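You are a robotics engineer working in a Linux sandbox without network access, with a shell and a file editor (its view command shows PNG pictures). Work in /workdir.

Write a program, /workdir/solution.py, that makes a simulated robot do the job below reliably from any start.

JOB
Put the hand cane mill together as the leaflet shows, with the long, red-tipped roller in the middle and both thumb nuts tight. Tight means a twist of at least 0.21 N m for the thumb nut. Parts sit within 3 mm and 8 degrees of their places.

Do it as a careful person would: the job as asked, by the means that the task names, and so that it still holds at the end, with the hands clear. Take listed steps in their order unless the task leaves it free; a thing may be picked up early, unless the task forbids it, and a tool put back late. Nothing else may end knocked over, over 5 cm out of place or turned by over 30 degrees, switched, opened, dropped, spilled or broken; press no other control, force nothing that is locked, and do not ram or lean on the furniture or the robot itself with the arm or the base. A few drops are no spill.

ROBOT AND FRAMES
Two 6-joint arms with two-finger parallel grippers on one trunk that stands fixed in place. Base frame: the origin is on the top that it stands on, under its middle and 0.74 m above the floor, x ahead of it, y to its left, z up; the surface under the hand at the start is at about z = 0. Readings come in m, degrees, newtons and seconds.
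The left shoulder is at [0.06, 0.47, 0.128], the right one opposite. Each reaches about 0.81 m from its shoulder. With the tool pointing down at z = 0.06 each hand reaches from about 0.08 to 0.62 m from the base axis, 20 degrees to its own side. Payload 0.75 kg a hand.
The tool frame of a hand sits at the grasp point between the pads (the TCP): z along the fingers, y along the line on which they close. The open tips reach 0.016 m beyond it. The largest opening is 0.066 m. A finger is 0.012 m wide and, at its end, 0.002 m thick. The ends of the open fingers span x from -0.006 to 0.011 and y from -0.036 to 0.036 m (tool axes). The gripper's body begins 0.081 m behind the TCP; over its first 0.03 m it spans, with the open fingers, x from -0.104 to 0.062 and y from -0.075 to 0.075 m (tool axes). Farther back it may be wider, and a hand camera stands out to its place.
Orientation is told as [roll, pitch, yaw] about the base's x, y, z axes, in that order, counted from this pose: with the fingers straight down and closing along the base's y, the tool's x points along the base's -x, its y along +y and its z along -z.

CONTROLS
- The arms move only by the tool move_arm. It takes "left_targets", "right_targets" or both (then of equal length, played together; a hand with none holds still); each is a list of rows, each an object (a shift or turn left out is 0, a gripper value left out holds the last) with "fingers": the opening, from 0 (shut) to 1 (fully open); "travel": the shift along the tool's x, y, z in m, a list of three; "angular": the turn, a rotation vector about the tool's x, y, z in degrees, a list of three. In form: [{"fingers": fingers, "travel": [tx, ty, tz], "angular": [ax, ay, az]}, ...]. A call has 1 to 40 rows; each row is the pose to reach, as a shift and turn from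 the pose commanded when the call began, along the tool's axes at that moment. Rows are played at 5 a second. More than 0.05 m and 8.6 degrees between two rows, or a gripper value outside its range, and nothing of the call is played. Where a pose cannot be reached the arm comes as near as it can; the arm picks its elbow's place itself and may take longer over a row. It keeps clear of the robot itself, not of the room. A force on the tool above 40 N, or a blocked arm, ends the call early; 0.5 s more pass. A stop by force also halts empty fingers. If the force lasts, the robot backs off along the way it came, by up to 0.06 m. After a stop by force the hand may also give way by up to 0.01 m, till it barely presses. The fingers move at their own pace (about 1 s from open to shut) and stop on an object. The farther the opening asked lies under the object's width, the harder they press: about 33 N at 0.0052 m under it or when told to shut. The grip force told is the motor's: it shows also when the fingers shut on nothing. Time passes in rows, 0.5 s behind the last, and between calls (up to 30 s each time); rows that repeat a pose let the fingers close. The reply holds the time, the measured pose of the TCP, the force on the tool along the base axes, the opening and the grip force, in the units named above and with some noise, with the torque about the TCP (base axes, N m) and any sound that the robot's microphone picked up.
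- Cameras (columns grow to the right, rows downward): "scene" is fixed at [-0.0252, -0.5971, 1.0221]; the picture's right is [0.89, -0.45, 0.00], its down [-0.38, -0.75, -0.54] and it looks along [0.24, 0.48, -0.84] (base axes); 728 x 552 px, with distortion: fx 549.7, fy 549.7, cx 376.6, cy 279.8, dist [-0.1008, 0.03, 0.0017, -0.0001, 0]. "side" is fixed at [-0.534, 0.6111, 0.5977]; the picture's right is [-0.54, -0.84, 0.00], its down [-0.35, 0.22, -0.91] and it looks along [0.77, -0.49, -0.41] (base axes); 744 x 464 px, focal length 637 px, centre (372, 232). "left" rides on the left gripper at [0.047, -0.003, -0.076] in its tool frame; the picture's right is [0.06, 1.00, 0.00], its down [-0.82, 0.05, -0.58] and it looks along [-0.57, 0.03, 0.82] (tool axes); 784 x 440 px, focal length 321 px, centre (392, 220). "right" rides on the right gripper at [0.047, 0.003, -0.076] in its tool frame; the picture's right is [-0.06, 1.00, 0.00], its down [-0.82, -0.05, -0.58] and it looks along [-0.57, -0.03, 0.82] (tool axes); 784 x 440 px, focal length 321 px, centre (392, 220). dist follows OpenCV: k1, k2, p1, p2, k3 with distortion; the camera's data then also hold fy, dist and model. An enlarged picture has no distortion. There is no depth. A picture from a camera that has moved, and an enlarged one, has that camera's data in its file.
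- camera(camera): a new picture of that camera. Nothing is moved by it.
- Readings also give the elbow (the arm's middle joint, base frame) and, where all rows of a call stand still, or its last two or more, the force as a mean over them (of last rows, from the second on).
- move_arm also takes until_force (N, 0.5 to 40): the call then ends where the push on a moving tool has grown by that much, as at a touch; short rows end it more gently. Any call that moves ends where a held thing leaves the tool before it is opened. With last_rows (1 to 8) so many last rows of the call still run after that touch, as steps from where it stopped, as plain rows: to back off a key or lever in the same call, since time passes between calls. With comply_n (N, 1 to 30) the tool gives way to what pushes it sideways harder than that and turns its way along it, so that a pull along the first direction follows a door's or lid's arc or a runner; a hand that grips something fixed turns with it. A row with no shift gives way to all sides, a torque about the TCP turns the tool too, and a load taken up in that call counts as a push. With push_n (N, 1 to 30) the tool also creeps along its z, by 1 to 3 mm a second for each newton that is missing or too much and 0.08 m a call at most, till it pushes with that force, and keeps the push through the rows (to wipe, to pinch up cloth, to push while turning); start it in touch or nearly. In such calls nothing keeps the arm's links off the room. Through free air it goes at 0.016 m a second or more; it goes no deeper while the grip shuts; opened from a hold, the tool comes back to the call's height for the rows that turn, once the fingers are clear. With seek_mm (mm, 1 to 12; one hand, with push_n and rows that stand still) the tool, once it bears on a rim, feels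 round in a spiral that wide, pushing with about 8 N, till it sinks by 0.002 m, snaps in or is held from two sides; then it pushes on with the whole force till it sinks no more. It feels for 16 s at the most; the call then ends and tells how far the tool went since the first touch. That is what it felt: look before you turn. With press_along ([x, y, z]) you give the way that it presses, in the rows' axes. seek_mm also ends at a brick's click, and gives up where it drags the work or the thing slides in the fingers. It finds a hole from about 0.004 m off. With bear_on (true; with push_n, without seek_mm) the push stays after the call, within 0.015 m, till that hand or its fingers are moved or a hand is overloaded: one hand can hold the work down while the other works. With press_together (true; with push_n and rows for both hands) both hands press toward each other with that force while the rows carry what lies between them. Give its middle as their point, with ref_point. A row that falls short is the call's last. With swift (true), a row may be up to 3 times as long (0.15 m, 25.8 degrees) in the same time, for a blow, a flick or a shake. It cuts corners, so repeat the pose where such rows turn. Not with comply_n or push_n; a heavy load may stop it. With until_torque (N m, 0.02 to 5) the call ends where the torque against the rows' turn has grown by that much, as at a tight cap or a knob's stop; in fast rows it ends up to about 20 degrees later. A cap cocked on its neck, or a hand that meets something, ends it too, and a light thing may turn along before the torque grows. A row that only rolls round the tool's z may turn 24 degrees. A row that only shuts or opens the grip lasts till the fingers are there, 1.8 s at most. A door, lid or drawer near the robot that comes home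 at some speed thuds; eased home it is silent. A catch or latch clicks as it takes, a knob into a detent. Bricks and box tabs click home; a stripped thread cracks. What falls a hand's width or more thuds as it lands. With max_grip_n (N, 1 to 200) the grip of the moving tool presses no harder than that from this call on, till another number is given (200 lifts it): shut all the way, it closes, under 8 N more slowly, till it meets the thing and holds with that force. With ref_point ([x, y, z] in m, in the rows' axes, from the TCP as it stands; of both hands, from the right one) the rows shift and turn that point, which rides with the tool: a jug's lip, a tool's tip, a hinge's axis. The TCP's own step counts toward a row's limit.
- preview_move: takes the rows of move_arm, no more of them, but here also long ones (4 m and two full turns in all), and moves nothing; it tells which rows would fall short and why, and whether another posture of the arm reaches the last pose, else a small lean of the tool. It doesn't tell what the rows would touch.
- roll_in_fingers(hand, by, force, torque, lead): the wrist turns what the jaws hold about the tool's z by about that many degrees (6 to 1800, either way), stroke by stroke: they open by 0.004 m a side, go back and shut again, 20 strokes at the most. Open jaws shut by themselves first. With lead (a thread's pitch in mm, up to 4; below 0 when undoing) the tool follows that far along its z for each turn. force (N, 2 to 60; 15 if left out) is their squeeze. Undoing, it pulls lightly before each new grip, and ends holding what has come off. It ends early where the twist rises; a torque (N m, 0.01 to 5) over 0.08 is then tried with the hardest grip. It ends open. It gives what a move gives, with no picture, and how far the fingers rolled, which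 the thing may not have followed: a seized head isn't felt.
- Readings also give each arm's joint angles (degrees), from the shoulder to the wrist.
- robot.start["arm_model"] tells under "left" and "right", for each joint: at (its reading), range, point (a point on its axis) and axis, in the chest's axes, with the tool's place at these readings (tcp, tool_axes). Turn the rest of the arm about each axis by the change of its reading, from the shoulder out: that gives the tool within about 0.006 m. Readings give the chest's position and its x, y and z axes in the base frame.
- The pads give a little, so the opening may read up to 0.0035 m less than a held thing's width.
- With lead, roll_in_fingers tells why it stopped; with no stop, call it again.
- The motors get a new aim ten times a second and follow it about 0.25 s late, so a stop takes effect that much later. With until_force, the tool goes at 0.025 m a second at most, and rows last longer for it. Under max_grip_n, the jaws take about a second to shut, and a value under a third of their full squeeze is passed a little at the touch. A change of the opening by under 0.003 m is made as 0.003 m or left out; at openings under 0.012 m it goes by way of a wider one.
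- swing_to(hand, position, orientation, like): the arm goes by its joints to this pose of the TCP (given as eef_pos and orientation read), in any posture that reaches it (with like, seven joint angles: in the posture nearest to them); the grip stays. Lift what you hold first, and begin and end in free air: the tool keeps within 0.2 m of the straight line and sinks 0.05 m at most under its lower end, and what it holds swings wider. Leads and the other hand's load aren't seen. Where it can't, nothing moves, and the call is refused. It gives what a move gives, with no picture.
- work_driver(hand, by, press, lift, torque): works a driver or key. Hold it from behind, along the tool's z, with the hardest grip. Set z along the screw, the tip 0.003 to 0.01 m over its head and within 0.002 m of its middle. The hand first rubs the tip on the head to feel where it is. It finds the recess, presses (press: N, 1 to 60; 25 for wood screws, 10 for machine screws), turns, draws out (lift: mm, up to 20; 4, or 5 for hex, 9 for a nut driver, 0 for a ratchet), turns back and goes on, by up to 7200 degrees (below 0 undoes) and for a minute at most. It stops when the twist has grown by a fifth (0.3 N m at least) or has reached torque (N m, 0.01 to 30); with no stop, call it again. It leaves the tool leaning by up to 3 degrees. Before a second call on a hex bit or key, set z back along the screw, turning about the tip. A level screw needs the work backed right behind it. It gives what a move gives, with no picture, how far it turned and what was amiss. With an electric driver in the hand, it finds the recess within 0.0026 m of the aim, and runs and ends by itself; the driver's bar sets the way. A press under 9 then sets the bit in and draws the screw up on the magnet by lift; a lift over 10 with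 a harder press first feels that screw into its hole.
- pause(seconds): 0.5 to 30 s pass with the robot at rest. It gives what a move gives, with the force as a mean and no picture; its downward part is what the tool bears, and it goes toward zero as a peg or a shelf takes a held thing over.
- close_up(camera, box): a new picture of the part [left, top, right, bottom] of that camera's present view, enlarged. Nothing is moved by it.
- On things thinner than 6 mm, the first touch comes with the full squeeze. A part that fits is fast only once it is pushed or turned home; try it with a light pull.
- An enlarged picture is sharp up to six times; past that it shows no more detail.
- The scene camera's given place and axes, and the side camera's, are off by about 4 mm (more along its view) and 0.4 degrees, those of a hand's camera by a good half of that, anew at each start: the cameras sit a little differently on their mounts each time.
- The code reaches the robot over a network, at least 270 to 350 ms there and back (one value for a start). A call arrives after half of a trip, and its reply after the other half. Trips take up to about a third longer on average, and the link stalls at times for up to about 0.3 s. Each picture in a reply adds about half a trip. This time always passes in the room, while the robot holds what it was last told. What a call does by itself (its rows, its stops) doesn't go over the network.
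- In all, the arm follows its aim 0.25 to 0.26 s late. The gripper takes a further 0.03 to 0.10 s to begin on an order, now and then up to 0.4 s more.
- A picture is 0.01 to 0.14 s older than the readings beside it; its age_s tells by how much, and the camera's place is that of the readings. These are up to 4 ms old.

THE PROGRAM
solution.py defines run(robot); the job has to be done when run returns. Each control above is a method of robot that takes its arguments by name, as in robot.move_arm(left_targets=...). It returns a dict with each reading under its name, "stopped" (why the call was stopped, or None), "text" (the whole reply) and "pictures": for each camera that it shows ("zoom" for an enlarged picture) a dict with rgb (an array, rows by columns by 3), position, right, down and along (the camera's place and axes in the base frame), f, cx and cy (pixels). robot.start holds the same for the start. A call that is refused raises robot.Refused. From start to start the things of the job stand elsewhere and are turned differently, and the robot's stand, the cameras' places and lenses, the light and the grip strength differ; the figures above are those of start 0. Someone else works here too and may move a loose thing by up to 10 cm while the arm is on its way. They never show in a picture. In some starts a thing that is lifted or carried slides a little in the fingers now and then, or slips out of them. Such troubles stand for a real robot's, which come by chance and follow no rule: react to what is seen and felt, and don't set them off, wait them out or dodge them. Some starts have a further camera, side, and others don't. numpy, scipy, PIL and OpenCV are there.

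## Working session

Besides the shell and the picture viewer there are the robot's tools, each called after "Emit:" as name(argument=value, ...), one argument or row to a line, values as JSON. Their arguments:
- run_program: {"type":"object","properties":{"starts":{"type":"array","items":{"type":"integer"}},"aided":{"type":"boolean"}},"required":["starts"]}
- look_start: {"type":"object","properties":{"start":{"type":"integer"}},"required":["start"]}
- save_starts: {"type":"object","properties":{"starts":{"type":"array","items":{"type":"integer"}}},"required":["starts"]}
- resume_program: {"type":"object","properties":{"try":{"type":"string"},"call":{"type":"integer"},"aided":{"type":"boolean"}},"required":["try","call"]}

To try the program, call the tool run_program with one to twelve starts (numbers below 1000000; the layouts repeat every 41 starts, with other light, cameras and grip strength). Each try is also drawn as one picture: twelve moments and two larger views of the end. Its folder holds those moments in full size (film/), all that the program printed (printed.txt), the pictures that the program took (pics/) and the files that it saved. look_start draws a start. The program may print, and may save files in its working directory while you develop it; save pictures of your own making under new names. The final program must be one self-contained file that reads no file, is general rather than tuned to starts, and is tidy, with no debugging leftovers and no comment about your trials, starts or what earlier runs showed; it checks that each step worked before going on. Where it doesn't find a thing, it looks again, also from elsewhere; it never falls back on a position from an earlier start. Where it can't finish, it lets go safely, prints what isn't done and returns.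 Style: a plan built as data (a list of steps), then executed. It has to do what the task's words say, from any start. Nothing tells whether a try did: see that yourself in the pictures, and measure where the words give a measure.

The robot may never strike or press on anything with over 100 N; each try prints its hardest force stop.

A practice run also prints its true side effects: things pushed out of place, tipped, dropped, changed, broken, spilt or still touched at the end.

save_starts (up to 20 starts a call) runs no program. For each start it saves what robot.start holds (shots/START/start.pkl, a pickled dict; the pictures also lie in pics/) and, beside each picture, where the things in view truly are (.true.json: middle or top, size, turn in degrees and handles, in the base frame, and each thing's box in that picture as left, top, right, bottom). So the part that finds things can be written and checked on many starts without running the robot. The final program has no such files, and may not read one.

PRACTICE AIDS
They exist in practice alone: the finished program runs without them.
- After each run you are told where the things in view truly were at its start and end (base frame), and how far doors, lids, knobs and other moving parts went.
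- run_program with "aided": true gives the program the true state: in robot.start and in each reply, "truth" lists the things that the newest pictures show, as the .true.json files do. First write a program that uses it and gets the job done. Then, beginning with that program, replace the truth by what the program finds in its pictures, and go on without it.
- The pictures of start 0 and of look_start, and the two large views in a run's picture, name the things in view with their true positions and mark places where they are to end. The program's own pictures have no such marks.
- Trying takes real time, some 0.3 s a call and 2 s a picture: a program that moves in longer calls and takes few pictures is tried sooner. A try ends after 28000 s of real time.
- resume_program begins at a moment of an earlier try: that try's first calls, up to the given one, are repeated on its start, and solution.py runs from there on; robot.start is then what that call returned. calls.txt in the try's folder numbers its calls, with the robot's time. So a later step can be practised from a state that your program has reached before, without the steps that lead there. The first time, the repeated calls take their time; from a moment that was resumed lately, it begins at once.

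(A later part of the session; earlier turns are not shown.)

```bash
cd /workdir && cat src/5_world.py src/6_search.py src/7_planning.py
```

```text
# ---------------------------------------------------------------- what is known

ON_TABLE = spread((3, 3, 0.1), (0.1, 0.1, 3))
IN_HAND = spread((2.5, 1, 3), (1.2, 3, 3))     # in the tool's axes


class Thing:
    def __init__(self, kind, pose):
        self.kind, self.pose = kind, pose
        self.in_hand = None     # its pose in the tool's frame, while it is held
        self.clarity = 0        # the support with which it was last seen there
        self.fitted = False
        self.misses = 0         # pictures in a row that should have shown it and did not

    def correct(self, change):
        self.pose = nudge(self.pose, change)


class World:
    """A Kalman filter over the errors of arms and cameras and the poses of things."""

    def __init__(self, cameras):
        self.covariance, self.slots, self.things = np.zeros((0, 0)), {}, []
        for camera in cameras:
            self.doubt(camera, camera.doubt)

    def scratch(self):
        """A copy in which guesses can be tried out."""
        other = World([])
        other.covariance, other.slots, other.things = self.covariance.copy(), dict(self.slots), self.things
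        return other

    def doubt(self, member, deviations):
        """Sets aside how sure the filter was of a camera or thing."""
        if member not in self.slots:
            self.slots[member] = slice(len(self.covariance), len(self.covariance) + len(deviations))
            self.covariance = block_diag(self.covariance, np.eye(len(deviations)))
        slot = self.slots[member]
        self.covariance[slot], self.covariance[:, slot] = 0, 0
        self.covariance[slot, slot] = np.diag(deviations ** 2)

    def add(self, thing, deviations=ON_TABLE):
        self.things.append(thing)
        self.doubt(thing, deviations)
        return thing

    def of_kind(self, kind):
        return [thing for thing in self.things if thing.kind is kind]

    def solids(self, but=None):
        """The (shape, pose) of all that is not in a hand."""
        return [(STAND, IDENTITY)] + [(thing.kind.shape, thing.pose) for thing in self.things
                                      if thing is not but and thing.in_hand is None]

    def occupied(self, guess):
        """Whether known things take up the room that a guess needs."""
        points = apply(guess.pose, guess.kind.shape.core)
        taken = np.any([(apply(inverse(pose), points) @ planes[:, :3].T + planes[:, 3] < 0).all(1)
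                        for shape, pose in self.solids() for planes in shape.planes], axis=0)
        return taken.mean() > 0.15

    def blockers(self, picture, but=None):
        back = inverse(picture.view)
        return [(shape, back @ pose) for shape, pose in self.solids(but)] + picture.blockers

    def expect(self, picture, thing):
        """A thing's pose in the camera's frame, its rates of change and its covariance."""
        view = picture.view
        axes, carry = np.kron(np.eye(2), view[:3, :3].T), np.eye(6)
        carry[:3, 3:] = np.cross(thing.pose[:3, 3] - view[:3, 3], np.eye(3))
        rates = np.zeros((6, len(self.covariance)))
        rates[:, self.slots[picture.camera]] = -axes @ carry @ picture.view_rates
        rates[:, self.slots[thing]] = axes
        noise = carry @ np.diag(spread(0.15, 0.04) ** 2) @ carry.T + np.diag(spread(0.1, 0.15) ** 2)
        return inverse(view) @ thing.pose, rates, rates @ self.covariance @ rates.T + axes @ noise @ axes.T

    def observe(self, picture, thing, turns=(0,), alone=False):
        """Matches a thing, trying these turns about its axis, and learns from a sound match.

        With `alone` it learns about that thing only.
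        """
        pose, rates, covariance = self.expect(picture, thing)
        blockers = self.blockers(picture, thing)
        tries = [(match(picture, thing.kind, pose @ spin(Z, turn), covariance, blockers), turn) for turn in turns]
        found, turn = max(tries, key=lambda pair: pair[0].merit)
        if found.sound:
            thing.pose, thing.misses = thing.pose @ spin(Z, turn), 0
            gain = self.covariance @ rates.T @ inverse(covariance)
            if alone:
                gain *= np.isin(np.arange(len(gain)), np.r_[self.slots[thing]])[:, None]
            after = inverse(inverse(covariance) + found.information)
            self.covariance -= gain @ (covariance - after) @ gain.T
            change = gain @ twist_from(pose @ spin(Z, turn), found.pose)
            for member in [thing] if alone else self.slots:
                member.correct(change[self.slots[member]])
        return found

    def prominence(self, picture, thing):
        """Pixels of edge that a thing should show."""
        pose = inverse(picture.view) @ thing.pose
        if not picture.shows(apply(pose, thing.kind.shape.corners)).any():
            return 0
        return Outline(picture, thing.kind.shape, pose, self.blockers(picture, thing), 40).length

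    def learn(self, picture, but=None):
        """Takes the things in a picture as landmarks, and notes those that are not there."""
        slot = self.slots[picture.camera]
        self.covariance[slot, slot] += np.diag((0.005 * picture.camera.doubt) ** 2)
        sizes = {thing: self.prominence(picture, thing) for thing in self.things
                 if thing.in_hand is None and thing is not but and thing.kind not in (LEAFLET, BLOCK)}
        for thing in sorted(sizes, key=lambda thing: (thing.kind is not BASE, -sizes[thing]))[:6]:
            if sizes[thing] > 80:
                found = self.observe(picture, thing)
                thing.misses += found.length > 150 and found.support < 0.5 * thing.kind.seen

    def measure_load(self, picture):
        """Measures how a held part sits in the fingers, which it may have slid in."""
        arm = picture.camera
        part, tool = arm.load, inverse(arm.mount)
        shape, axes = part.kind.shape, np.kron(np.eye(2), tool[:3, :3])
        blockers = [blocker for blocker in self.blockers(picture) if blocker is not picture.blockers[LOAD]]

        def fit(pose):
            return match(picture, part.kind, pose, axes @ np.diag(IN_HAND ** 2) @ axes.T, blockers)

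        found = fit(tool @ part.in_hand)
        if not found.sound or found.support < 0.8 * part.clarity:
            far = min(48, shape.radius)
            x, z, angle = np.mgrid[-far:far:2, -12:far / 2:2, -45:46:2.5].reshape(3, -1)
            poses = tool @ shift(x, 0, z + 11) @ spin(Y, angle) @ shift(z=-11) @ part.in_hand
            for other in map(fit, leaders(shape, poses, rough_fits(picture, shape, poses, 1.5)[0], 5, 6)):
                if other.sound and other.support > found.support + 0.08:
                    found = other
        if found.sound:
            picture.blockers[LOAD], part.clarity = (shape, found.pose), found.support
            self.learn(picture)
            part.in_hand = arm.mount @ found.pose
        return found.sound
# ---------------------------------------------------------------- searching the table

TABLE = (-40, 740, -820, 840)   # the part of it that the arms can get at
HOPELESS = 0.12                 # mean rough fit under which a pose is given up


class Raster:
    """Many poses that a thing may have, each a turn at a spot, and how well pictures bear them out."""

    def __init__(self, kind, turns, spots, slack):
        self.kind, self.turns, self.spots, self.slack = kind, turns, spots, slack
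        self.total = np.zeros(np.broadcast_shapes(turns.shape[:2], (1, len(spots))), np.float32)
        self.views = np.zeros_like(self.total)

    @classmethod
    def covering(cls, kind, rest, spots):
        """All the ways in which a thing may lie on one of its sides at these spots."""
        span = 360 if 1 < lean(rest) < 179 else kind.period
        count = int(math.radians(span) * sweep(kind, rest) / (2 * leeway(kind))) + 1
        return cls(kind, spin(Z, span * (np.arange(count)[:, None] / count - 0.5)) @ rest, spots, leeway(kind))

    def finer(self):
        """A raster round the best poses of this one."""
        best = self.best(200)
        step = 0.55 * self.slack
        grid = np.mgrid[-1:2, -1:2, 0:1].reshape(3, -1).T * step
        spots = (best[:, None, :3, 3] + grid).reshape(-1, 3)
        turns = np.repeat(shift(*-best[:, :3, 3].T) @ best, len(grid), 0)
        angles = np.arange(-1, 2)[:, None] * math.degrees(1.2 * step / sweep(self.kind, turns[0]))
        return Raster(self.kind, spin(Z, angles) @ turns, spots, self.slack / 2.5)

    def poses(self, turn, spot):
        poses = np.broadcast_to(self.turns, self.total.shape + (4, 4))[turn, spot]
        poses[:, :3, 3] += self.spots[spot]
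        return poses

    def score(self, picture, blockers):
        """Adds a picture's evidence, passing over the poses that earlier ones have ruled out."""
        back = inverse(picture.view)
        points = apply(back, self.spots + apply(self.turns[0, 0], self.kind.shape.middle) * (0, 0, 1))
        seen = picture.shows(points, 12) & (points[:, Z] < self.kind.shape.radius * picture.focal / 10)
        seen[seen] = ~hidden(points[seen], blockers)
        steepness = np.abs(points @ back[:3, Z]) / np.linalg.norm(points, axis=1)
        turn, spot = np.nonzero(seen & (self.total >= HOPELESS * (self.views - 0.8)))
        for start in range(0, len(turn), 30000):
            rows = turn[start:start + 30000], spot[start:start + 30000]
            scores, shares = rough_fits(picture, self.kind.shape, back @ self.poses(*rows), self.slack)
            self.total[rows] += steepness[rows[1]] * np.maximum(scores, 0)
            self.views[rows] += steepness[rows[1]] * shares

    def best(self, count):
        scores = self.total / (self.views + 1)
        poses = self.poses(scores.argmax(0), np.arange(len(self.spots)))
        return leaders(self.kind.shape, poses, scores.max(0), min(25, self.kind.shape.radius / 3), count)


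def leeway(kind):
    return np.clip(kind.shape.radius / 16, 2.5, 9)


def likely_spots(kind, region, relief, pictures):
    """A grid over the level ground of a region, thinned to where these pictures show the kind's colour."""
    step = 1.5 * leeway(kind)
    spots = np.mgrid[region[0]:region[1]:step, region[2]:region[3]:step].reshape(2, -1).T
    spots = np.c_[spots, relief.floor(spots)]
    spots = spots[spots[:, Z] < (130 if kind.grips else 1)]
    if kind.hue is None:
        return spots
    votes = np.zeros(len(spots))
    ring = np.insert(circle(np.clip(kind.shape.radius / 6, 11, 30), 6), Z, 15, 1)
    for picture in pictures:
        points = apply(inverse(picture.view), spots[:, None] + ring)
        for rows in np.array_split(np.flatnonzero(picture.shows(points[:, 0])), 5):
            if len(rows):
                votes[rows] += sample(picture.tinted(kind.hue), picture.pixels(points[rows])).max(1) - 0.25
    return spots[votes >= 0]


def sweep(kind, rest):
    """How far a thing reaches out from the spot on which it rests."""
    return np.linalg.norm((kind.shape.corners @ rest[:3, :3].T + rest[:3, 3])[:, :2], axis=1).max()


def candidates(world, pictures, rasters):
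    """Things that the pictures may show, each with its support, the likeliest first."""
    for finer in (False, True):
        rasters = [raster.finer() if finer else raster for raster in rasters]
        for picture in pictures:
            blockers = world.blockers(picture)
            for raster in rasters:
                raster.score(picture, blockers)
    trial, supports, chosen = world.scratch(), {}, {}
    for raster in rasters:
        for pose in raster.best(5):
            guess = Thing(raster.kind, pose)
            trial.doubt(guess, spread((raster.slack + 1, raster.slack + 1, 0.3), (0.2, 0.2, 4)))
            supports[guess] = []
            chosen[guess] = sorted(pictures, key=lambda picture: -world.prominence(picture, guess))[:4]
    for picture in pictures:
        for guess, found in supports.items():
            if picture in chosen[guess]:
                result = trial.observe(picture, guess, alone=True)
                if result.length > 50:
                    found.append(result.support)
    ranked = [(sum(found) / (len(found) + 0.15), guess) for guess, found in supports.items()]
    return sorted(ranked, key=lambda pair: pair[1].kind.seen - pair[0])
# ---------------------------------------------------------------- planning

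TIGHT, ROOMY, WIDE = 2, 7, 18   # margins round obstacles
BACK_OFF = 55                   # how far from a grasp the hand comes in and goes out


class Relief:
    """The height of all that stands on the table; things not yet found may reach up to `unknown`."""
    CELL, CORNER, CELLS = 2, np.array([-300, -1200]), np.array([650, 1200])

    def __init__(self, solids, unknown=0):
        self.height, self.unknown, self.levels = np.zeros(self.CELLS, np.float32), unknown, {}
        for shape, pose in solids:
            for box, height in self.tops(shape, pose.round(3).tobytes()):
                self.height[box] = np.maximum(self.height[box], height)

    @classmethod
    def tops(cls, shape, pose_bytes):
        """For each solid of a shape, the cells under it and its height over them."""
        pose = np.frombuffer(pose_bytes).reshape(4, 4)
        back, tops = inverse(pose), []
        for solid, planes in zip(shape.solids, shape.planes):
            cells = cls.cells(apply(pose, solid.points))
            box = tuple(slice(low, high + 1) for low, high in zip(cells.min(0), cells.max(0)))
            places = np.moveaxis(np.mgrid[box], 0, -1) * cls.CELL + cls.CORNER
            enter, leave = pierce(planes, apply(back, np.insert(places, Z, 2000, -1)), -back[:3, Z])
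            tops.append((box, np.where(leave > enter, 2000 - enter, 0).astype(np.float32)))
        return tops

    @classmethod
    def cells(cls, points):
        return np.clip(((points[..., :2] - cls.CORNER) / cls.CELL + 0.5).astype(int), 0, cls.CELLS - 1)

    def clearances(self, points, *margins):
        """For each margin and set of points, how far the lowest is above things grown by the margin."""
        cells = self.cells(points) @ (self.CELLS[Y], 1)
        for margin in margins:
            if margin not in self.levels:
                disc = cv2.getStructuringElement(cv2.MORPH_ELLIPSE, (2 * round(margin / self.CELL) + 1,) * 2)
                self.levels[margin] = cv2.dilate(self.height, disc).ravel() + (WIDE if margin == WIDE else 0.3)
        return [(points[..., Z] - self.levels[margin][cells]).min(-1) for margin in margins]

    def touches(self, points, margin):
        return self.clearances(points, margin)[0] < 0

    def floor(self, spots):
        """Height of the level ground at each spot."""
        return cv2.morphologyEx(self.height, cv2.MORPH_OPEN, np.ones((9, 9), np.uint8))[tuple(self.cells(spots).T)]

    def room(self, spots):
        """How far each spot is from anything."""
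        room = cv2.distanceTransform((self.height < 1).astype(np.uint8), cv2.DIST_L2, 5)
        return room[tuple(self.cells(spots).T)] * self.CELL


def forearm_points(arm, joints):
    """Points along the underside of the forearm."""
    elbow, wrist, _ = arm.links(joints)
    share = np.linspace(0, 1, 8)[:, None]
    line = elbow[..., None, :3, 3] * share + wrist[..., None, :3, 3] * (1 - share)
    return line + arm.shoulder[:3, 3] - (0, 0, 25)


def opening(grip):
    return min(FULL_GAP, grip.width + 18)


@dataclass(eq=False)
class Site:
    """Where a part lies or is to go."""
    poses: np.ndarray       # of the part, all as good as each other
    way: tuple              # offsets through which it is carried there, or away backwards
    max_tilt: float = 52


def table_site(kind, pose):
    return Site(pose @ spin(Z, np.arange(kind.turns) * 360 / kind.turns), ((0, 0, 32), (0, 0, 0)))


def grip_costs(arm, site, holds, kind, relief):
    """For each grip, how awkward it is at a site (infinite if impossible), and the site's best pose."""
    tools = site.poses[:, None] @ np.array([grip.pose for grip in holds])
    tilt, slope = 180 - lean(tools), np.abs(90 - lean(tools, Y))
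    costs = (tilt / kind.easy_tilt) ** 2 + (slope / 10) ** 2 + [grip.cost for grip in holds]
    costs[(tilt > site.max_tilt) | (slope > 25)] = np.inf
    ways = np.stack([shift(*offset) @ tools for offset in site.way]
                    + [shift(*site.way[-1]) @ tools @ shift(z=-BACK_OFF * share) for share in (0.4, 1)], 2)
    usable, joints = np.isfinite(costs), np.zeros(ways.shape[:3] + (6,))
    joints[usable] = arm.joints_for(ways[usable])
    costs += 0.5 * arm.strain(joints).max(2) + 0.05 * (joints[..., 0, 5] / 90) ** 2
    costs[~(np.ptp(joints[..., 5], axis=2) < 90) | np.isnan(costs)] = np.inf
    for column, grip in enumerate(holds):
        skin, unchecked = hand_skin(opening(grip), 7), np.isfinite(costs[:, column])
        while unchecked[row := costs[:, column].argmin()]:
            points, unchecked[row] = apply(ways[row, column], skin), False
            if relief.touches(points, TIGHT).any() or relief.touches(forearm_points(arm, joints[row, column]), WIDE).any():
                costs[row, column] = np.inf
            elif relief.touches(points[:, skin[:, Z] < 0], ROOMY).any():
                costs[row, column] += 0.6
    return costs.min(0), site.poses[costs.argmin(0)]


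def relay_sites(kind, rests, arms, relief):
    """Free places where a part can be put down, to be taken by the other hand or another way."""
    spots = np.mgrid[130:520:10, -520:521:10].reshape(2, -1).T
    room, offsets = relief.room(spots), np.array([spots - arm.shoulder[:2, 3] for arm in arms])
    reach, waist = np.linalg.norm(offsets, axis=2), np.abs(np.degrees(np.arctan2(offsets[..., Y], offsets[..., X])))
    shared = (np.maximum(reach - 520, 0) + 8 * np.maximum(waist - 71, 0)).max(0)
    own = np.abs(reach - 420) + 3 * np.maximum(waist - 45, 0)
    sites = []
    for rest in rests:
        size = sweep(kind, rest)
        turns = range(0, 360, 30) if lean(rest) > 1 or kind.turns < 6 else (0,)
        for demerit, count in ((shared, 6 if len(turns) == 1 else 3), (own[0], 1), (own[1], 1)):
            order = np.argsort(demerit - 1.5 * np.minimum(room - size, 45))
            order = order[room[order] > size + 12]
            for spot in spots[order[thinned(spots[order], 45, count)]]:
                sites += [table_site(kind, shift(*spot) @ spin(Z, turn) @ rest) for turn in turns]
    return sites


HANDING_ON = 1.2    # cost of putting a part down and taking it again


class Itinerary:
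    """What it costs to get a part of some kind home, straight or by way of the table."""

    def __init__(self, kind, goal, arms, relief, upright):
        self.kind, self.goal, self.arms, self.relief = kind, goal, arms, relief
        self.rests = kind.rests[:1 if upright else 2]

    def costs(self, site):
        return np.array([grip_costs(arm, site, self.kind.grips, self.kind, self.relief)[0] for arm in self.arms])

    def direct(self):
        """The cost of fitting it, for each arm and grip."""
        return self.costs(self.goal)

    def relays(self):
        """Sites on the table, the costs of each arm and grip there, and the cost from there on."""
        sites = relay_sites(self.kind, self.rests, self.arms, self.relief)
        table = np.array([self.direct] + [self.costs(site) for site in sites])
        onward = np.r_[0, np.full(len(sites), np.inf)]
        for _ in range(3):
            onward[1:] = HANDING_ON + (table[1:] + (table + onward[:, None, None]).min(0)).min((1, 2))
        return sites, table[1:], onward[1:]

    def totals(self, start):
        """The cost of the whole way, given that of holding the part first, for each arm and grip."""
        if (start + self.direct).min() < start.min() + HANDING_ON:
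            return start + self.direct
        _, table, onward = self.relays
        return start + np.minimum(self.direct, (table + onward[:, None, None]).min(0, initial=np.inf))

    def next_site(self, arm, grip, may_fit=True):
        """Where an arm that holds the part in this grip had best take it."""
        def cost(site):
            return grip_costs(arm, site, [grip], self.kind, self.relief)[0][0]

        options = [(cost(self.goal) if may_fit else np.inf, self.goal)]
        if options[0][0] > HANDING_ON:
            sites, _, onward = self.relays
            options += [(cost(site) + rest, site) for site, rest in zip(sites, onward) if np.isfinite(rest)]
        best, site = min(options, key=lambda option: option[0])
        return site if np.isfinite(best) else None


def route(arm, goal, relief):
    """Postures through which the arm, with what it holds, gets clear to the goal posture."""
    skin = hand_skin(round(arm.gap), 14)
    hand = len(skin)
    if arm.load:
        skin = np.r_[skin, apply(arm.load.in_hand, arm.load.kind.shape.skin(9))]

    def length(a, b):
        return np.linalg.norm((b - a) * JOINT_LEVER, axis=-1)

    def price(a, b):
        count = int(length(a, b) / 10) + 1
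        joints = a + (b - a) * ((np.arange(count) + 0.5) / count)[:, None]
        points = apply(arm.pose_at(joints), skin)
        tight, roomy, wide = np.less(relief.clearances(points, TIGHT, ROOMY, WIDE), 0)
        lowest = points[:, :hand, Z].min(1)
        risk = (1000 * tight + 15 * roomy + 5 * wide + 15 * relief.touches(forearm_points(arm, joints), WIDE)
                + 0.8 * (lowest < 160) + 30 * (lowest < relief.unknown))
        return length(a, b) * (1 + risk.mean()) + 25

    def vias(end):
        tool, waist = arm.pose_at(end), spin(Z, arm.side * end[0])
        poses = [shift(*(tool[:3, 3] + waist[:3, :3] @ (-inward, 0, up))) @ waist @ spin(Y, -tilt) @ waist.T
                 @ shift(*-tool[:3, 3]) @ tool for up, inward, tilt in
                 itertools.product((0, 35, 75, 125, 180), (0, 50, 110, 180), (0, 22))][1:]
        joints = arm.joints_for(np.array(poses))
        joints = joints[np.isfinite(arm.strain(joints))]
        return [(end, 0)] + [(via, price(end, via)) for via in joints]

    pairs = sorted(((first[1] + last[1] + length(first[0], last[0]), first, last)
                    for first, last in itertools.product(vias(arm.joints), vias(goal))), key=lambda pair: pair[0])
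    best, best_price = None, 3000 + pairs[0][0] + 2 * length(arm.joints, goal) + 4000
    for bound, (first, out), (last, back) in pairs[:400]:
        if bound > best_price:
            break
        total = out + back + price(first, last)
        if total < best_price:
            best, best_price = [first] * bool(out) + [last] * bool(back) + [goal], total
    if best is None:
        raise Trouble(f'no free way for the {arm.name} arm')
    return best


def viewpoint(arm, point, relief, ranges, slant=15, heading=None):
    """Cost and posture of the best view of a point, about `slant` off the vertical."""
    yaw, tilt, reach = np.array(list(itertools.product(range(0, 360, 15), (-20, 0, 15, 30, 45), ranges))).T
    spot = arm.mount[:3, 3] + reach[:, None] * spin(Y, -14)[:3, Z]
    turn = spin(Z, yaw + RANDOM.uniform(0, 15)) @ spin(Y, tilt) @ DOWNWARD
    turn = np.concatenate([turn, turn @ spin(Z, 180), turn @ spin(Z, 90), turn @ spin(Z, -90)])
    tools = shift(*point) @ turn @ np.tile(shift(*-spot.T), (4, 1, 1))
    joints = arm.joints_for(tools)
    costs = (arm.strain(joints) + ((180 - lean(tools @ spin(Y, -14)) - slant) / 20) ** 2
             + np.tile(reach / ranges[0], 4) + np.linalg.norm((joints - arm.joints) * JOINT_LEVER, axis=1) / 600)
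    if heading is not None:
        costs += ((joints[:, 5] - heading) / 25) ** 2
    costs[~(tools[:, Z, 3] > relief.unknown + 16 + WIDE) | np.isnan(costs)] = np.inf
    for i in np.argsort(costs)[:min(60, np.isfinite(costs).sum())]:
        points = np.r_[apply(tools[i], hand_skin(FULL_GAP, 14)), forearm_points(arm, joints[i])]
        if not relief.touches(points, WIDE):
            return costs[i], joints[i]
    return np.inf, None
```

```bash
cd /workdir && cat src/8_workplace.py src/9_job.py
```

```text
# ---------------------------------------------------------------- moving about and looking round

PARKED = np.array([-35, -38, 112, 0, 106, 0.])
SCAN_POINTS = [(x, side * y, 0) for side in (1, -1) for x, y in ((150, 700), (470, 680), (480, 350), (160, 200))]
CALIBRATION_VIEWS = ((0, 20), (80, 15), (150, 25), (60, 40), (-70, 20), (-20, 35))    # wrist roll, slant


class Workplace:
    """The arms, the cameras, and the things of the inventory as far as they have been found."""

    def __init__(self, robot, inventory):
        self.arms = [Arm(robot, name) for name in ('left', 'right')]
        self.cameras = [Camera(robot, name) for name in ('scene', 'side') if name in robot.start['pictures']]
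        self.world = World(self.arms + self.cameras)
        self.inventory, self.base, self.pictures = inventory, None, []

    def missing(self):
        return self.inventory - Counter(thing.kind for thing in self.world.things)

    def relief(self, but=None):
        solids = self.world.solids(but)
        for leaflet in self.world.of_kind(LEAFLET):
            behind = apply(leaflet.pose, (0, 96, 0))[0, X]
            solids.append((WALL, shift(10 * round(behind / 10))))
        return Relief(solids, max((kind.shape.corners[:, Z].max() + 20 for kind in self.missing()), default=0))

    def go(self, arm, joints):
        """Takes an arm to a posture through free air, with the other one out of the way."""
        for other in self.arms:
            if other is not arm:
                self.park(other)
        self.follow_route(arm, joints)

    def follow_route(self, arm, joints):
        if arm.astray:
            arm.swing(arm.joints)
        for via in route(arm, joints, self.relief()):
            arm.travel(via)

    def park(self, arm):
        if np.abs(arm.joints - PARKED).max() > 6:
            self.follow_route(arm, PARKED)

    def face(self, point, ranges, arms=None, **wishes):
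        """Brings a free hand's camera to bear on a point, and gives that arm."""
        relief = self.relief()
        views = [(*viewpoint(arm, point, relief, ranges, **wishes), arm) for arm in arms or self.arms if not arm.load]
        _, joints, arm = min(views, key=lambda view: view[0])
        if joints is None:
            raise Trouble(f'no view of {np.round(point)}')
        self.go(arm, joints)
        if arm.gap < FULL_GAP - 2:
            arm.set_gap(FULL_GAP)
        return arm

    def look(self, camera, but=None):
        """A new picture, with the landmarks in it learnt from."""
        picture = camera.picture(self.arms)
        self.world.learn(picture, but)
        return picture

    def close_up(self, whole, point, radius):
        """A new picture, by the camera of a whole one, of what lies round a point; None if out of view."""
        point = apply(inverse(whole.view), point)[0]
        if not whole.shows(point, -40):
            return None
        half = whole.size / 2 * np.clip(2 * radius * whole.focal / point[Z] / whole.size[X], 1 / 6, 1)
        middle = np.clip(whole.pixels(point), half, whole.size - half)
        return whole.camera.picture(self.arms, [*(middle - half), *(middle + half)])

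    def fixed_views(self, points, radius):
        """Close-ups of these points by the fixed cameras, with the arms out of the way."""
        for arm in self.arms:
            self.park(arm)
        wholes = [camera.picture(self.arms) for camera in self.cameras]
        return list(filter(None, (self.close_up(whole, point, radius) for whole in wholes for point in points)))

    def hand_views(self, points, slant=15):
        for point in points:
            with contextlib.suppress(Trouble):
                yield self.look(self.face(point, (380, 330, 450, 540), slant=slant))

    def find_mill(self):
        """Finds the base, by which everything else is measured."""
        for arm in self.arms:
            self.park(arm)
        fixed = [camera.picture(self.arms) for camera in self.cameras]
        for picture in itertools.chain(fixed, self.hand_views([(300, y, 0) for y in (0, 200, -200)])):
            raster = Raster.covering(BASE, IDENTITY, (120, 560, -450, 450), self.relief())
            for _, guess in candidates(self.world, [picture], [raster]):
                self.world.doubt(guess, spread((15, 15, 0.05), (0.01, 0.01, 3)))
                zoomed = self.close_up(picture, guess.pose[:3, 3], 260)
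                if zoomed and self.world.observe(zoomed, guess).sound:
                    self.base = guess
                    self.world.things.append(guess)
                    for view in self.fixed_views([guess.pose[:3, 3]], 260):
                        self.world.learn(view)
                    return self.find(fixed, (LEAFLET, BLOCK))
        raise Trouble('cannot find the base of the mill')

    def calibrate(self):
        """Shows the mill to each hand's camera from several postures."""
        for arm in self.arms:
            for heading, slant in CALIBRATION_VIEWS:
                self.face(apply(self.base.pose, (0, 0, 30))[0], (300, 360, 430), [arm], slant=slant, heading=heading)
                self.pictures.append(self.look(arm))

    def scan(self):
        pictures = list(self.hand_views(SCAN_POINTS))
        return pictures + self.fixed_views([(x, y, 0) for x in (170, 480) for y in (-520, 0, 520)], 400)

    def find(self, pictures, kinds, region=TABLE):
        """Searches the pictures for missing things of these kinds."""
        relief = self.relief()
        rasters = [Raster.covering(kind, rest, region, relief) for kind in kinds if self.missing()[kind] for rest in kind.rests]
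        for support, guess in candidates(self.world, pictures, rasters):
            if support >= guess.kind.seen and self.missing()[guess.kind] and not self.world.occupied(guess):
                self.world.add(guess)
# ---------------------------------------------------------------- the job

@dataclass(frozen=True)
class Step:
    title: str
    kind: Kind
    y: float                # its place along the mill
    seat: float             # height of its underside when it is home
    entry: float            # and when it first has to be lined up
    way: tuple              # how it comes there, as offsets from the entry in the mill's axes
    on_shaft: bool = False
    slack: float = 4        # it may be let go so far above its seat, where the fingertips land
    twist: float = 0        # N m to tighten it with


OVERHEAD = ((0, 0, 24), (0, 0, 4))
ROLLERS = (('middle', 0, LONG, LONG_ROLLER), ('left', PITCH, SHORT, SHORT_ROLLER), ('right', -PITCH, SHORT, SHORT_ROLLER))
STUDS = (('left', STUD_Y), ('right', -STUD_Y))
PLAN = [
    *(Step(f'{where} roller', kind, y, ROLLER_SEAT, BEARING_TOP,
           ((-48, y / 10, 22), (0, y / 16, 8), (0, 0, 4))) for where, y, kind, _ in ROLLERS),
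    *(Step(f'{where} spacer tube', TUBE, y, TUBE_SEAT, STUD_TOP, OVERHEAD) for where, y in STUDS),
    Step('bridge plate', PLATE, 0, PLATE_SEAT, STUD_TOP, ((0, 0, 52), (0, 0, 36), (0, 0, 4))),
    *(Step(f'{where} thumb nut', NUT, y, PLATE_TOP + 7.5, STUD_TOP, OVERHEAD, twist=0.27) for where, y in STUDS),
    *(Step(f'{where} bush', BUSH, y, BUSH_SEAT, ROLLER_SEAT + length, OVERHEAD, True, 7)
      for where, y, _, length in ROLLERS),
    *(Step(f'{where} gear', GEAR, y, GEAR_SEAT, ROLLER_SEAT + length, OVERHEAD, True)
      for where, y, _, length in ROLLERS),
    Step('crank', CRANK, 0, CRANK_SEAT, ROLLER_SEAT + LONG_ROLLER, OVERHEAD, True),
]

STROKE = 155
SEARCH_OFFSETS = np.r_[[(0, 0)], circle(1.2, 4), [(0, 0)], circle(2.2, 6, phase=45), circle(3.2, 8)]


class Job(Workplace):
    def __init__(self, robot):
        super().__init__(robot, Counter([BASE, LEAFLET, BLOCK] + [step.kind for step in PLAN]))
        self.fitted = {}    # the part that each finished step put in

    # ------------------------------------------------------------ where parts go

    def shaft(self, step):
        return next(part for done, part in self.fitted.items() if done.kind in (SHORT, LONG) and done.y == step.y)

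    def goal(self, step):
        seat = self.base.pose @ shift(0, step.y, step.seat)
        turns = np.arange(step.kind.turns) * 360 / step.kind.turns
        if step.kind in (GEAR, CRANK):
            keyed = inverse(seat) @ self.shaft(step).pose
            turns = math.degrees(math.atan2(keyed[Y, X], keyed[X, X])) + 60 * np.arange(6)
            if step.kind is CRANK:
                turns = turns[np.argsort(np.sin(np.radians(turns)))[:1]]
        elif step.kind is PLATE:
            turns += 90
        above = step.entry - step.seat
        way = [self.base.pose[:3, :3] @ offset + (0, 0, above) for offset in step.way]
        return Site(seat @ spin(Z, turns), (*way, (0, 0, step.slack - 3)), 47)

    def measure_shaft(self, step):
        """Finds how the roller that a part goes onto leans and is turned."""
        roller = self.shaft(step)
        for slant in (18, 28, 10):
            arm = self.face(apply(self.base.pose, (0, step.y, step.entry - 8))[0], (125, 160, 200), slant=slant)
            self.world.doubt(roller, spread((0.2, 0.2, 0.3), (1, 1, 5)))
            if self.world.look(arm, roller, turns=range(0, 60, 12)):
                return
        raise Trouble('cannot make out the shaft')

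    # ------------------------------------------------------------ picking and placing

    def pick(self, step):
        """Takes up the part for a step that is easiest to bring home."""
        goal, options = self.goal(step), []
        for part in self.world.of_kind(step.kind):
            if not part.fitted:
                site, whole = table_site(part.kind, part.pose), self.relief()
                costs = {arm: grip_costs(arm, site, part.kind.grips, part.kind, whole) for arm in self.arms}
                cost, *move = best_site(part, self.arms, goal, self.relief(part), part.kind.grips,
                                        {arm: table.min(0) for arm, table in costs.items()})
                if np.isfinite(cost):
                    arm, index, _ = move
                    turn = inverse(part.pose) @ site.poses[costs[arm][:, index].argmin()]
                    options.append((cost, part, arm, part.kind.grips[index], turn))
        if not options:
            raise Trouble(f'cannot get at a {step.kind.name}')
        cost, part, arm, grip, turn = min(options, key=lambda option: option[0])
        print(f'  picking with the {arm.name} hand')
        hold = turn @ grip.pose
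        self.go(arm, arm.joints_for(part.pose @ hold @ shift(z=-BACK_OFF)))
        arm.set_gap(opening(grip))
        self.world.doubt(part, ON_TABLE)
        if not self.world.look(arm, part):
            raise Trouble(f'the {part.kind.name} is not where it was')
        tool = part.pose @ hold
        arm.glide(tool @ shift(z=-22), 8)
        arm.glide(tool @ shift(z=-5), 5)
        arm.glide(tool, 3)
        in_hand = inverse(arm.pose) @ part.pose
        arm.set_gap(0)
        if abs(arm.gap - grip.width) > 5:
            arm.set_gap(opening(grip))
            arm.glide(tool @ shift(z=-BACK_OFF), 8)
            raise Trouble(f'missed the {part.kind.name}')
        arm.load, arm.grip = part, grip
        part.in_hand = shift(y=-(in_hand @ hold)[Y, 3]) @ in_hand
        self.check_load(arm)
        arm.glide(shift(z=32) @ tool, 5)
        return arm

    def check_load(self, arm):
        if arm.gap < arm.grip.width - 6 or not self.world.look_at_load(arm):
            raise Trouble(f'lost sight of the {arm.load.kind.name} in the hand')
        print('    in hand', twist_from(arm.grip.pose @ IDENTITY, inverse(arm.load.in_hand))[:3], 180 - lean(inverse(arm.load.in_hand)))

    def carry(self, arm, pose, pace=5, learn=True):
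        """Moves the held part straight to a pose; gives how far from it it ends."""
        arm.glide(pose @ inverse(arm.load.in_hand), pace, learn)
        if arm.gap < arm.grip.width - 6:
            raise Trouble(f'the {arm.load.kind.name} slipped out')
        return (arm.pose @ arm.load.in_hand)[:3, 3] - pose[:3, 3]

    def line_up(self, arm, pose):
        """Brings the underside of the held part to a pose as nearly as the joints allow."""
        for _ in range(5):
            askew = arm.pose @ arm.load.in_hand
            tool = pose @ inverse(arm.load.in_hand)
            swing = (askew[:3, 3] - arm.pose[:3, 3]) - (pose[:3, 3] - tool[:3, 3])
            aim = shift(*-swing) @ pose if np.linalg.norm(swing) < 1.5 else pose
            self.carry(arm, aim, 3)
            miss = (arm.pose @ arm.load.in_hand)[:3, 3] - pose[:3, 3]
            if np.linalg.norm(miss[:2]) < 0.55 and abs(miss[Z]) < 1.5:
                break

    def bring(self, arm, site):
        """Carries the held part to the start of a site's way; gives the pose that it is to end in."""
        part = arm.load
        costs = grip_costs(arm, site, [self.present_grip(arm)], part.kind, self.relief())[:, 0]
        if not np.isfinite(costs.min()):
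            raise Trouble('no way to put it there')
        pose = site.poses[costs.argmin()]
        self.go(arm, arm.joints_for(shift(*site.way[0]) @ pose @ inverse(part.in_hand)))
        self.check_load(arm)
        return pose

    @staticmethod
    def present_grip(arm):
        return Grip(inverse(arm.load.in_hand), arm.grip.width, 0)

    def let_go(self, arm):
        part = arm.load
        part.pose = arm.pose @ part.in_hand
        arm.set_gap(opening(arm.grip))
        arm.load = part.in_hand = None
        arm.glide(arm.pose @ shift(z=-BACK_OFF), 7)

    def put_down(self, arm, site):
        part, pose = arm.load, self.bring(arm, site)
        self.carry(arm, shift(z=12) @ pose)
        self.line_up(arm, shift(z=4) @ pose)
        self.carry(arm, shift(z=-2) @ pose, 1.5, learn=False)
        self.let_go(arm)
        part.pose = pose
        self.world.doubt(part, ON_TABLE)
        if not self.world.look(arm, part):
            raise Trouble(f'the {part.kind.name} did not stay where it was put')

    def insert(self, arm, step, site):
        """Lowers the held part home, hopping about a little wherever it catches."""
        part, home = arm.load, self.bring(arm, site)
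        top = step.entry - step.seat
        aside = np.zeros(3)
        if step.on_shaft:
            tip = apply(self.shaft(step).pose, (0, 0, step.entry - ROLLER_SEAT))[0]
            aside[:2] = (tip - home[:3, 3])[:2]

        def level(height, offset=(0, 0)):
            return shift(*offset, height) @ shift(*aside * np.clip(height / top, 0, 1)) @ home

        for offset in site.way[1:-2]:
            self.carry(arm, shift(*offset) @ home)
        if len(site.way) > 3:
            self.check_load(arm)
        height = top + 4
        for hop, offset in enumerate(SEARCH_OFFSETS):
            self.line_up(arm, level(height, offset))
            wiggles = [9, -9, 0] * (step.kind in (GEAR, CRANK))
            while True:
                aim = max(height - 11, -4)
                reached = aim + self.carry(arm, level(aim, offset), 2.5, learn=False)[Z]
                print(f'    hop {hop} aim {aim:.1f} reached {reached:.1f}')
                while reached > max(height - 2, step.slack) and wiggles:
                    turn = spin(Z, wiggles.pop(0))
                    reached = aim + self.carry(arm, level(aim, offset) @ turn, 2.5, learn=False)[Z]
                    print(f'      wiggle reached {reached:.1f}')
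                    if reached <= height - 2:
                        home = home @ turn
                if reached < 1.5 or reached > height - 2:
                    break
                height = reached
            if reached < step.slack:
                return
            height = reached + 4
        raise Trouble(f'the {part.kind.name} will not go home')

    def press(self, arm, step):
        """Pushes a part down its shaft with the fingertips; gives how far above its seat it ends."""
        top = apply(self.base.pose, (0, step.y, step.seat + step.kind.shape.corners[:, Z].max()))[0]
        if step.kind is CRANK:
            top[Z] = CRANK_SEAT + 18
        tool = arm.pose
        tool[:3, 3] = top - 16 * tool[:3, Z] + (0, 0, 6.5 * abs(tool[Z, X]))
        arm.glide(shift(z=12) @ tool, 4)
        arm.set_gap(19)
        arm.glide(shift(z=-7) @ tool, 2.5, learn=False)
        left = arm.pose[Z, 3] - tool[Z, 3]
        print('    pressed', round(left, 1))
        arm.glide(shift(z=12) @ tool, 4)
        arm.set_gap(44)
        arm.glide(tool @ shift(z=-BACK_OFF), 7)
        return left

    def tighten(self, step):
        """Spins a nut down its stud with a light grip, then twists it tight with a firm one."""
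        over = self.base.pose @ shift(0, step.y, PLATE_TOP + 24) @ DOWNWARD
        tools = over @ spin(Z, np.arange(0, 360, 15))
        postures = [(arm, arm.joints_for(tools @ shift(z=-30))) for arm in self.arms]
        arm, joints = min(postures, key=lambda pair: pair[0].strain(pair[1]).min())
        start = np.argmin(np.abs(arm.side * joints[:, 5] + STROKE))
        self.go(arm, joints[start])
        arm.set_gap(44)
        for _ in range(2):
            arm.glide(tools[start], 4)
        for _ in range(12):
            if arm.roll_to(0, STROKE, until_torque=0.12, max_grip_n=11) is None:
                break
            arm.roll_to(44, -STROKE)
        arm.roll_to(44, -60)
        twist = 0
        for _ in range(7):
            twist = max(twist, arm.roll(0, 2.5, max_grip_n=200) or 0)
            if twist > 0.37:
                break
        print(f'  twist {twist} N m')
        arm.set_gap(44)
        arm.glide(arm.pose @ shift(z=-BACK_OFF), 7)
        return arm

    def confirm(self, arm, step, part, site):
        """Looks whether the part sits where it should."""
        seat = self.base.pose @ shift(0, step.y, step.seat)
        part.pose[:3, 3] = seat[:3, 3]
        self.world.doubt(part, spread((0.7, 0.7, 2.5), (1.5, 1.5, 4)))
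        found = self.world.look(arm, part)
        print('    confirm', found and round(found.support, 2), np.round(part.pose[:3, 3] - seat[:3, 3], 1), lean(part.pose).round(1))

    def do(self, step):
        print(step.title)
        if step.on_shaft:
            self.measure_shaft(step)
        while True:
            arm = self.pick(step)
            part, goal = arm.load, self.goal(step)
            self.check_load(arm)
            if part.kind is PLATE and abs(inverse(part.in_hand)[X, 3]) > 8:
                arm.glide(shift(z=-25) @ arm.pose, 3, False)
                self.let_go(arm)
                part.pose = shift(*part.pose[:2, 3]) @ spin(Z, math.degrees(math.atan2(part.pose[Y, X], part.pose[X, X])))
                self.world.doubt(part, 2 * ON_TABLE)
                self.world.look(arm, part)
                continue
            cost, *move = best_site(part, self.arms, goal, self.relief(), [self.present_grip(arm)], {arm: np.zeros(1)})
            if not np.isfinite(cost):
                raise Trouble('nowhere to put it')
            if move[-1] is goal:
                break
            self.put_down(arm, move[-1])
        self.insert(arm, step, goal)
        if step.kind is CRANK:
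            pose = arm.pose @ part.in_hand
            self.carry(arm, shift(*pose[:3, 3]) @ spin(Z, -90) @ shift(*-self.base.pose[:3, 3]) @ self.base.pose, learn=False)
        self.let_go(arm)
        self.confirm(arm, step, part, goal)
        if step.on_shaft:
            self.press(arm, step)
            self.confirm(arm, step, part, goal)
        if step.twist:
            arm = self.tighten(step)
            part.pose = shift(z=-7.5) @ part.pose
            self.world.doubt(part, spread((0.7, 0.7, 2.5), (1.5, 1.5, 15)))
            print(self.world.look(arm, part).support, part.pose[:3, 3])
        part.fitted, self.fitted[step] = True, part
```

```bash
cd /workdir && for f in build.py dev.py mock.py dry.py last.py t2.py solution.py; do echo "#### $f"; cat $f; done
```

```text
#### build.py
import glob,sys
def text(): return '\n\n'.join(open(f).read() for f in sorted(glob.glob('/workdir/src/*.py')))
if __name__=='__main__':
    open('/workdir/mill.py','w').write(text())
    if 'final' in sys.argv: open('/workdir/solution.py','w').write(text())
#### dev.py
"""development harness: recording, truth, overlays, checkpoints, mock robot"""
import os
for v in ('OMP_NUM_THREADS','OPENBLAS_NUM_THREADS'): os.environ[v]='1'
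import sys,pickle,time,traceback,builtins
import numpy as np, cv2
import mill as m
from mill import *
cv2.setNumThreads(1)
np.set_printoptions(suppress=True,linewidth=200,precision=2)
KINDS={k.name:k for k in (BASE,BLOCK,LEAFLET,SHORT,LONG,TUBE,PLATE,NUT,BUSH,GEAR,CRANK)}
class Rec:
    def __init__(s,robot): s.r=robot; s.start=robot.start; s.Refused=robot.Refused; s.n=0; s.truth=robot.start.get('truth'); s.f=open('log.txt','w'); s.last=robot.start; s.wall=time.time()
    def __getattr__(s,n):
        if n.startswith('__'): raise AttributeError(n)
        def f(**k):
            t0=time.time(); r=getattr(s.r,n)(**k); s.n+=1; t1=time.time(); w=f'[{t0-s.wall:.1f}+{t1-t0:.1f}]'; s.wall=t1
            if r.get('truth'): s.truth=r['truth']
            if 'left_eef_pos' in r: s.last=r
            extra=[l for l in r['text'].split('\n') if not l.startswith(('left_','right_','t:','chest','left joints allow','right joints allow'))] if n not in('camera','close_up') else ''
            h=k.get('hand') or ('left' if 'left_targets' in k else 'right' if 'right_targets' in k else None); info=k.get('camera','')
            if h and h+'_eef_pos' in r: info=f"{h[0]} {np.array(r[h+'_eef_pos'])*1000} {np.array(r[h+'_orientation'])} gap {r[h+'_finger_gap']*1000:.1f} grip {r[h+'_gripper_force']} F {r[h+'_contact_force']}"
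            s.f.write(f"{s.n} {w} {n} t={r.get('t')} {info} {r['stopped'] or ''} {extra or ''}\n"); s.f.flush()
            return r
        return f
    def log(s,*a): s.f.write('   '+' '.join(map(str,a))+'\n'); s.f.flush()
def truth_pose(t):
    k=KINDS[t['name']]; c=np.array(t['centre'])*1000
    if t['tilt']<5: return shift(c[0],c[1],22 if k is TUBE and c[2]>50 else 0)@spin(Z,t['yaw'])@shift(-51.5 if k is CRANK else 0)
    return shift(c[0],c[1])@spin(Z,t['yaw'])@min(k.rests,key=lambda r:abs(lean(r)-t['tilt']))
def draw(picture,things,blockers=(),colour=(255,0,255),im=None):
    im=picture.rgb[...,::-1].copy() if im is None else im
    for shape,pose in things:
        o=Outline(picture,shape,pose,list(blockers),260)
        if len(o.marks):
            for u in o.project(pose)[0]: cv2.circle(im,(int(u[0]*16),int(u[1]*16)),9,colour,-1,cv2.LINE_AA,4)
    return im
STATE=dict(rec=None,pic=None,im=None,k=0,keep=[])
_match=m.match
def flush():
    if STATE['im'] is not None: cv2.imwrite(f"ov/{STATE['k']:03d}.jpg",STATE['im'],[1,88]); STATE['im']=None
def match(picture,kind,pose,cov,blockers):
    r=_match(picture,kind,pose,cov,blockers); rec=STATE['rec']; shape=kind.shape
    if rec and r.length and STATE.get('on',True):
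        if STATE['pic'] is not picture: flush(); STATE.update(pic=picture,im=picture.rgb[...,::-1].copy(),k=rec.n)
        name=[k.name for k in KINDS.values() if k.shape is shape]; name=name[0] if name else '?'
        rec.log(f"{name}: sup {r.support:.2f} sur {r.surprise:.1f} len {r.length:.0f} d",twist_from(pose,r.pose)*[1,1,1,57.3,57.3,57.3])
        draw(picture,[(shape,r.pose)],blockers,(255,0,255) if r.support>(KINDS[name].seen if name in KINDS else .4) else (0,255,255),STATE['im'])
    return r
m.match=match
def start(robot):
    rec=STATE['rec']=Rec(robot); os.makedirs('ov',exist_ok=True)
    def pr(*a,**k): builtins.print(*a,**k); rec.log('>',*a)
    m.print=pr
    return rec
def seed_truth(job,truth,base):
    job.base=job.world.add(Thing(BASE,shift(*base)),spread((10,10,.05),(.01,.01,2)))
    job.world.add(Thing(LEAFLET,shift(base[0]+325,base[1])@spin(Z,-90)))
    for t in truth:
        if t['name']!='leaflet': job.world.add(Thing(KINDS[t['name']],truth_pose(t)),spread((3,3,.1),(.1,.1,2)))
class P(pickle.Pickler):
    def persistent_id(s,o):
        if isinstance(o,Rec): return ('rec',0)
        if isinstance(o,Kind): return ('kind',o.name)
        if isinstance(o,Step): return ('step',PLAN.index(o))
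class U(pickle.Unpickler):
    def persistent_load(s,i): return STATE['rec'] if i[0]=='rec' else KINDS[i[1]] if i[0]=='kind' else PLAN[i[1]]
def checkpoint(job,tag):
    with open(f'ck_{tag}.pkl','wb') as f: P(f).dump(job)
    STATE['rec'].log(f'CHECKPOINT {tag} call {STATE["rec"].n}')
def restore(path): return U(open(path,'rb')).load()

def truth_do(job,step):
    robot=STATE['rec']; w=job.world
    for k in range(3):
        try: return job.do(step)
        except Trouble as e:
            m.print('TROUBLE',e)
            if 'not where' not in str(e): raise
            th=[t for t in robot.camera(camera='scene')['truth'] if t['name']==step.kind.name and t['centre'][2]<.05]
            for p in w.of_kind(step.kind):
                if not p.fitted and th:
                    t=min(th,key=lambda t:distance(np.array(t['centre'][:2])*1000,p.pose[:2,3]))
                    if distance(np.array(t['centre'][:2])*1000,p.pose[:2,3])<120: p.pose=truth_pose(t)
#### mock.py
"""kinematic stand-in: perfect arm, no pictures (vision stubbed)"""
import dev
from dev import *
class Mock:
    class Refused(Exception): pass
    def __init__(s,start):
        s.start=start; s.aim={}; s.gap={'left':.066,'right':.066}; s.t=0; s.calls=0
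        for h in s.gap: s.aim[h]=Arm(s,h).read_pose
    def reply(s):
        s.calls+=1; r=dict(stopped=None,text='',t=s.t)
        for h in s.gap:
            a=Arm.__new__(Arm); a.side=-1 if h=='left' else 1; sh=shift(60,-470*a.side,128); q=a.solve(inverse(sh)@s.aim[h]); assert np.isfinite(q).all()
            sag=.0036*(np.linalg.norm(a.links(q)[1][:2,3])-80); M=sh@a.links(q+[0,sag,.45,0,0,0])[-1]
            r[h+'_eef_pos']=M[:3,3]/1000; r[h+'_orientation']=Rotation.from_matrix((M@DOWNWARD)[:3,:3]).as_euler('xyz',degrees=True); r[h+'_finger_gap']=s.gap[h]
        return r
    def swing_to(s,hand,position,orientation,like):
        o=orientation; s.aim[hand]=shift(*np.array(position)*1000)@spin(Z,o[2])@spin(Y,o[1])@spin(X,o[0])@DOWNWARD; s.t+=2; return s.reply()
    def move_arm(s,**k):
        for h in s.gap:
            rows=k.get(h+'_targets')
            if not rows: continue
            assert len(rows)<=40; prev=np.zeros(6); s.t+=.2*len(rows)+.85
            for w in rows:
                v=np.r_[w['travel'],w['angular']]; d=twist_from(nudge(IDENTITY,prev*[1,1,1,.01745,.01745,.01745]),nudge(IDENTITY,v*[1,1,1,.01745,.01745,.01745]))
                assert np.linalg.norm(d[:3])<.05 and np.degrees(np.linalg.norm(d[3:]))<8.6 and np.linalg.norm(v[3:])<172,(v,prev); prev=v
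                if 'fingers' in w: s.gap[h]=w['fingers']*.066 or s.width/1000
            s.aim[h]=s.aim[h]@nudge(IDENTITY,np.r_[v[:3]*1000,np.radians(v[3:])])
        return s.reply()
    def roll_in_fingers(s,**k): return s.reply()
def shots(n):
    import json,glob
    st=pickle.load(open(f'/workdir/shots/{n}/start.pkl','rb')); th={}
    for f in glob.glob(f'/workdir/shots/{n}/pics/*.true.json'):
        for t in json.load(open(f))['things']: th[(t['name'],tuple(t['centre']))]=t
    return st,list(th.values())
#### dry.py
import sys,time
from mock import *
import mill as m
def base_of(th):
    b=[t for t in th if t['name']=='draining block']
    l=[t for t in th if t['name']=='leaflet']
    if l: c=np.array(l[0]['centre'][:2])*1000-(321,-3)
    else: c=np.array(b[0]['centre'][:2])*1000-(125,315)
    return c
def dry(n,verbose=False):
    st,th=shots(n); rb=Mock(st); job=Job(rb); rb.width=20
    class R: support=.7
    m.World.look=lambda s,*a,**k:R
    m.World.look_at_load=lambda s,a:R
    log=[]
    m.print=(lambda *a,**k:print(*a)) if verbose else (lambda *a,**k:log.append(a))
    op=Arm.set_gap
    def sg(s,g):
        if g>0: rb.width=g-18 if g<66 else 49
        op(s,g)
    Arm.set_gap=sg
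    c=base_of(th); seed_truth(job,th,c)
    t0=time.time(); out=[]
    try:
        for a in job.arms: a.swing(PARKED)
        job.calibrate(); tc=rb.t
        for step in PLAN:
            log.clear(); job.do(step); out.append(''.join(l[0].split()[3][0] for l in log if str(l[0]).startswith('  picking')))
    except Trouble as e: out.append('TROUBLE '+str(e))
    finally: Arm.set_gap=op
    print(n,np.round(c),len(th),' '.join(out),'t',round(rb.t),'calls',rb.calls,'cpu',round(time.time()-t0),flush=True)
if __name__=='__main__':
    for n in sys.argv[1:]:
        if n!='v': dry(int(n),'v' in sys.argv)
#### last.py
import cv2,glob,numpy as np,sys
run=glob.glob(f'/workdir/runs/{sys.argv[1]}*')[0]; f=sorted(glob.glob(run+'/ov/*.jpg'),key=lambda x:int(x.split('/')[-1][:-4]))
a=sys.argv[2:]; crop=None
if a and ',' in a[-1]: crop=list(map(int,a.pop().split(',')))
f=f[int(a[0]):] if a and int(a[0])<0 else [f'{run}/ov/{int(k):03d}.jpg' for k in a]
print([x.split('/')[-1] for x in f]); ims=[cv2.imread(x) for x in f]
if crop: ims=[cv2.resize(i[crop[1]:crop[3],crop[0]:crop[2]],None,fx=2,fy=2,interpolation=cv2.INTER_CUBIC) for i in ims]
h=max(i.shape[0] for i in ims); w=max(i.shape[1] for i in ims); ims=[cv2.copyMakeBorder(i,0,h-i.shape[0],0,w-i.shape[1],0) for i in ims]
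c=max(1,min(len(ims),1600//w))
while len(ims)%c: ims.append(0*ims[0])
cv2.imwrite('/workdir/tmp/v.jpg',np.vstack([np.hstack(ims[i:i+c]) for i in range(0,len(ims),c)]))
#### t2.py
from mock import *
import mill as m, sys, glob
RUN='034'
def load(n):
    job=restore(glob.glob(f'/workdir/runs/{RUN}_start{n}/ck_scan.pkl')[0]); job.world.things=[job.base]
    for p in job.pictures: p.blockers=[(min((FINGER,PALM,LIMB),key=lambda q:abs(q.radius-s.radius)),x) for s,x in p.blockers]
    return job
def desc(g): return f"({g.pose[0,3]:.0f},{g.pose[1,3]:.0f},{np.degrees(np.arctan2(g.pose[1,0],g.pose[0,0])):.0f})"
def find(job,kinds,th,rests):
    rel=job.relief(); R=[]
    for k in kinds:
        sp=likely_spots(k,TABLE,rel,job.pictures); R+=[Raster.covering(k,r,sp) for r in k.rests if rests(k,r)]
    out={}; false={}
    for s,g in candidates(job.world,job.pictures,R):
        mid=apply(g.pose,g.kind.shape.middle)[0]
        ok=[t for t in th if t['name']==g.kind.name and distance(np.array(t['centre'][:2])*1000,mid[:2])<15 and abs(t['tilt']-lean(g.pose))<20] or g.kind is LEAFLET
        occ=job.world.occupied(g)
        if s>=g.kind.seen and job.missing()[g.kind] and not occ:
            job.world.add(g); out.setdefault(g.kind.name,[]).append(f"{s:.2f}"+('' if ok else 'WRONG'+desc(g)))
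        elif not ok: false.setdefault(g.kind.name,f"{s:.2f}{'o' if occ else ''}")
    return ' '.join(f"{k.name[:1]}{k.name.split()[-1][:3]} {','.join(out.get(k.name,[]))}[{false.get(k.name,'')}]" for k in kinds)
if __name__=='__main__':
  for n in map(int,sys.argv[1:]):
    job=load(n); t0=time.process_time(); th=shots(n)[1]
    a=find(job,(LEAFLET,BLOCK),th,lambda k,r:1); t1=time.process_time()
    b=find(job,(LONG,SHORT,TUBE,PLATE,NUT,BUSH,GEAR,CRANK),th,lambda k,r:k in (LONG,SHORT,BUSH) or not 1<lean(r)<179)
    print(n,a,b,'MISSING',[k.name for k in job.missing().elements()],f'{t1-t0:.0f}+{time.process_time()-t1:.0f}s',flush=True)
#### solution.py
import sys; sys.path.insert(0,'/workdir')
import dev
from dev import *
def run(robot):
    robot=dev.start(robot); STATE['on']=False
    try:
        job=Job(robot); w=job.world
        job.pictures=[]
        job.find_mill(); print(job.base.pose[:3,3],[(t.kind.name,t.pose[:3,3]) for t in w.things[1:]])
        job.calibrate(); print(job.base.pose[:3,3])
        job.pictures+=job.scan()
        checkpoint(job,'scan'); print(robot.n,time.process_time())
    except Exception: traceback.print_exc(file=sys.stdout)
    flush()
```

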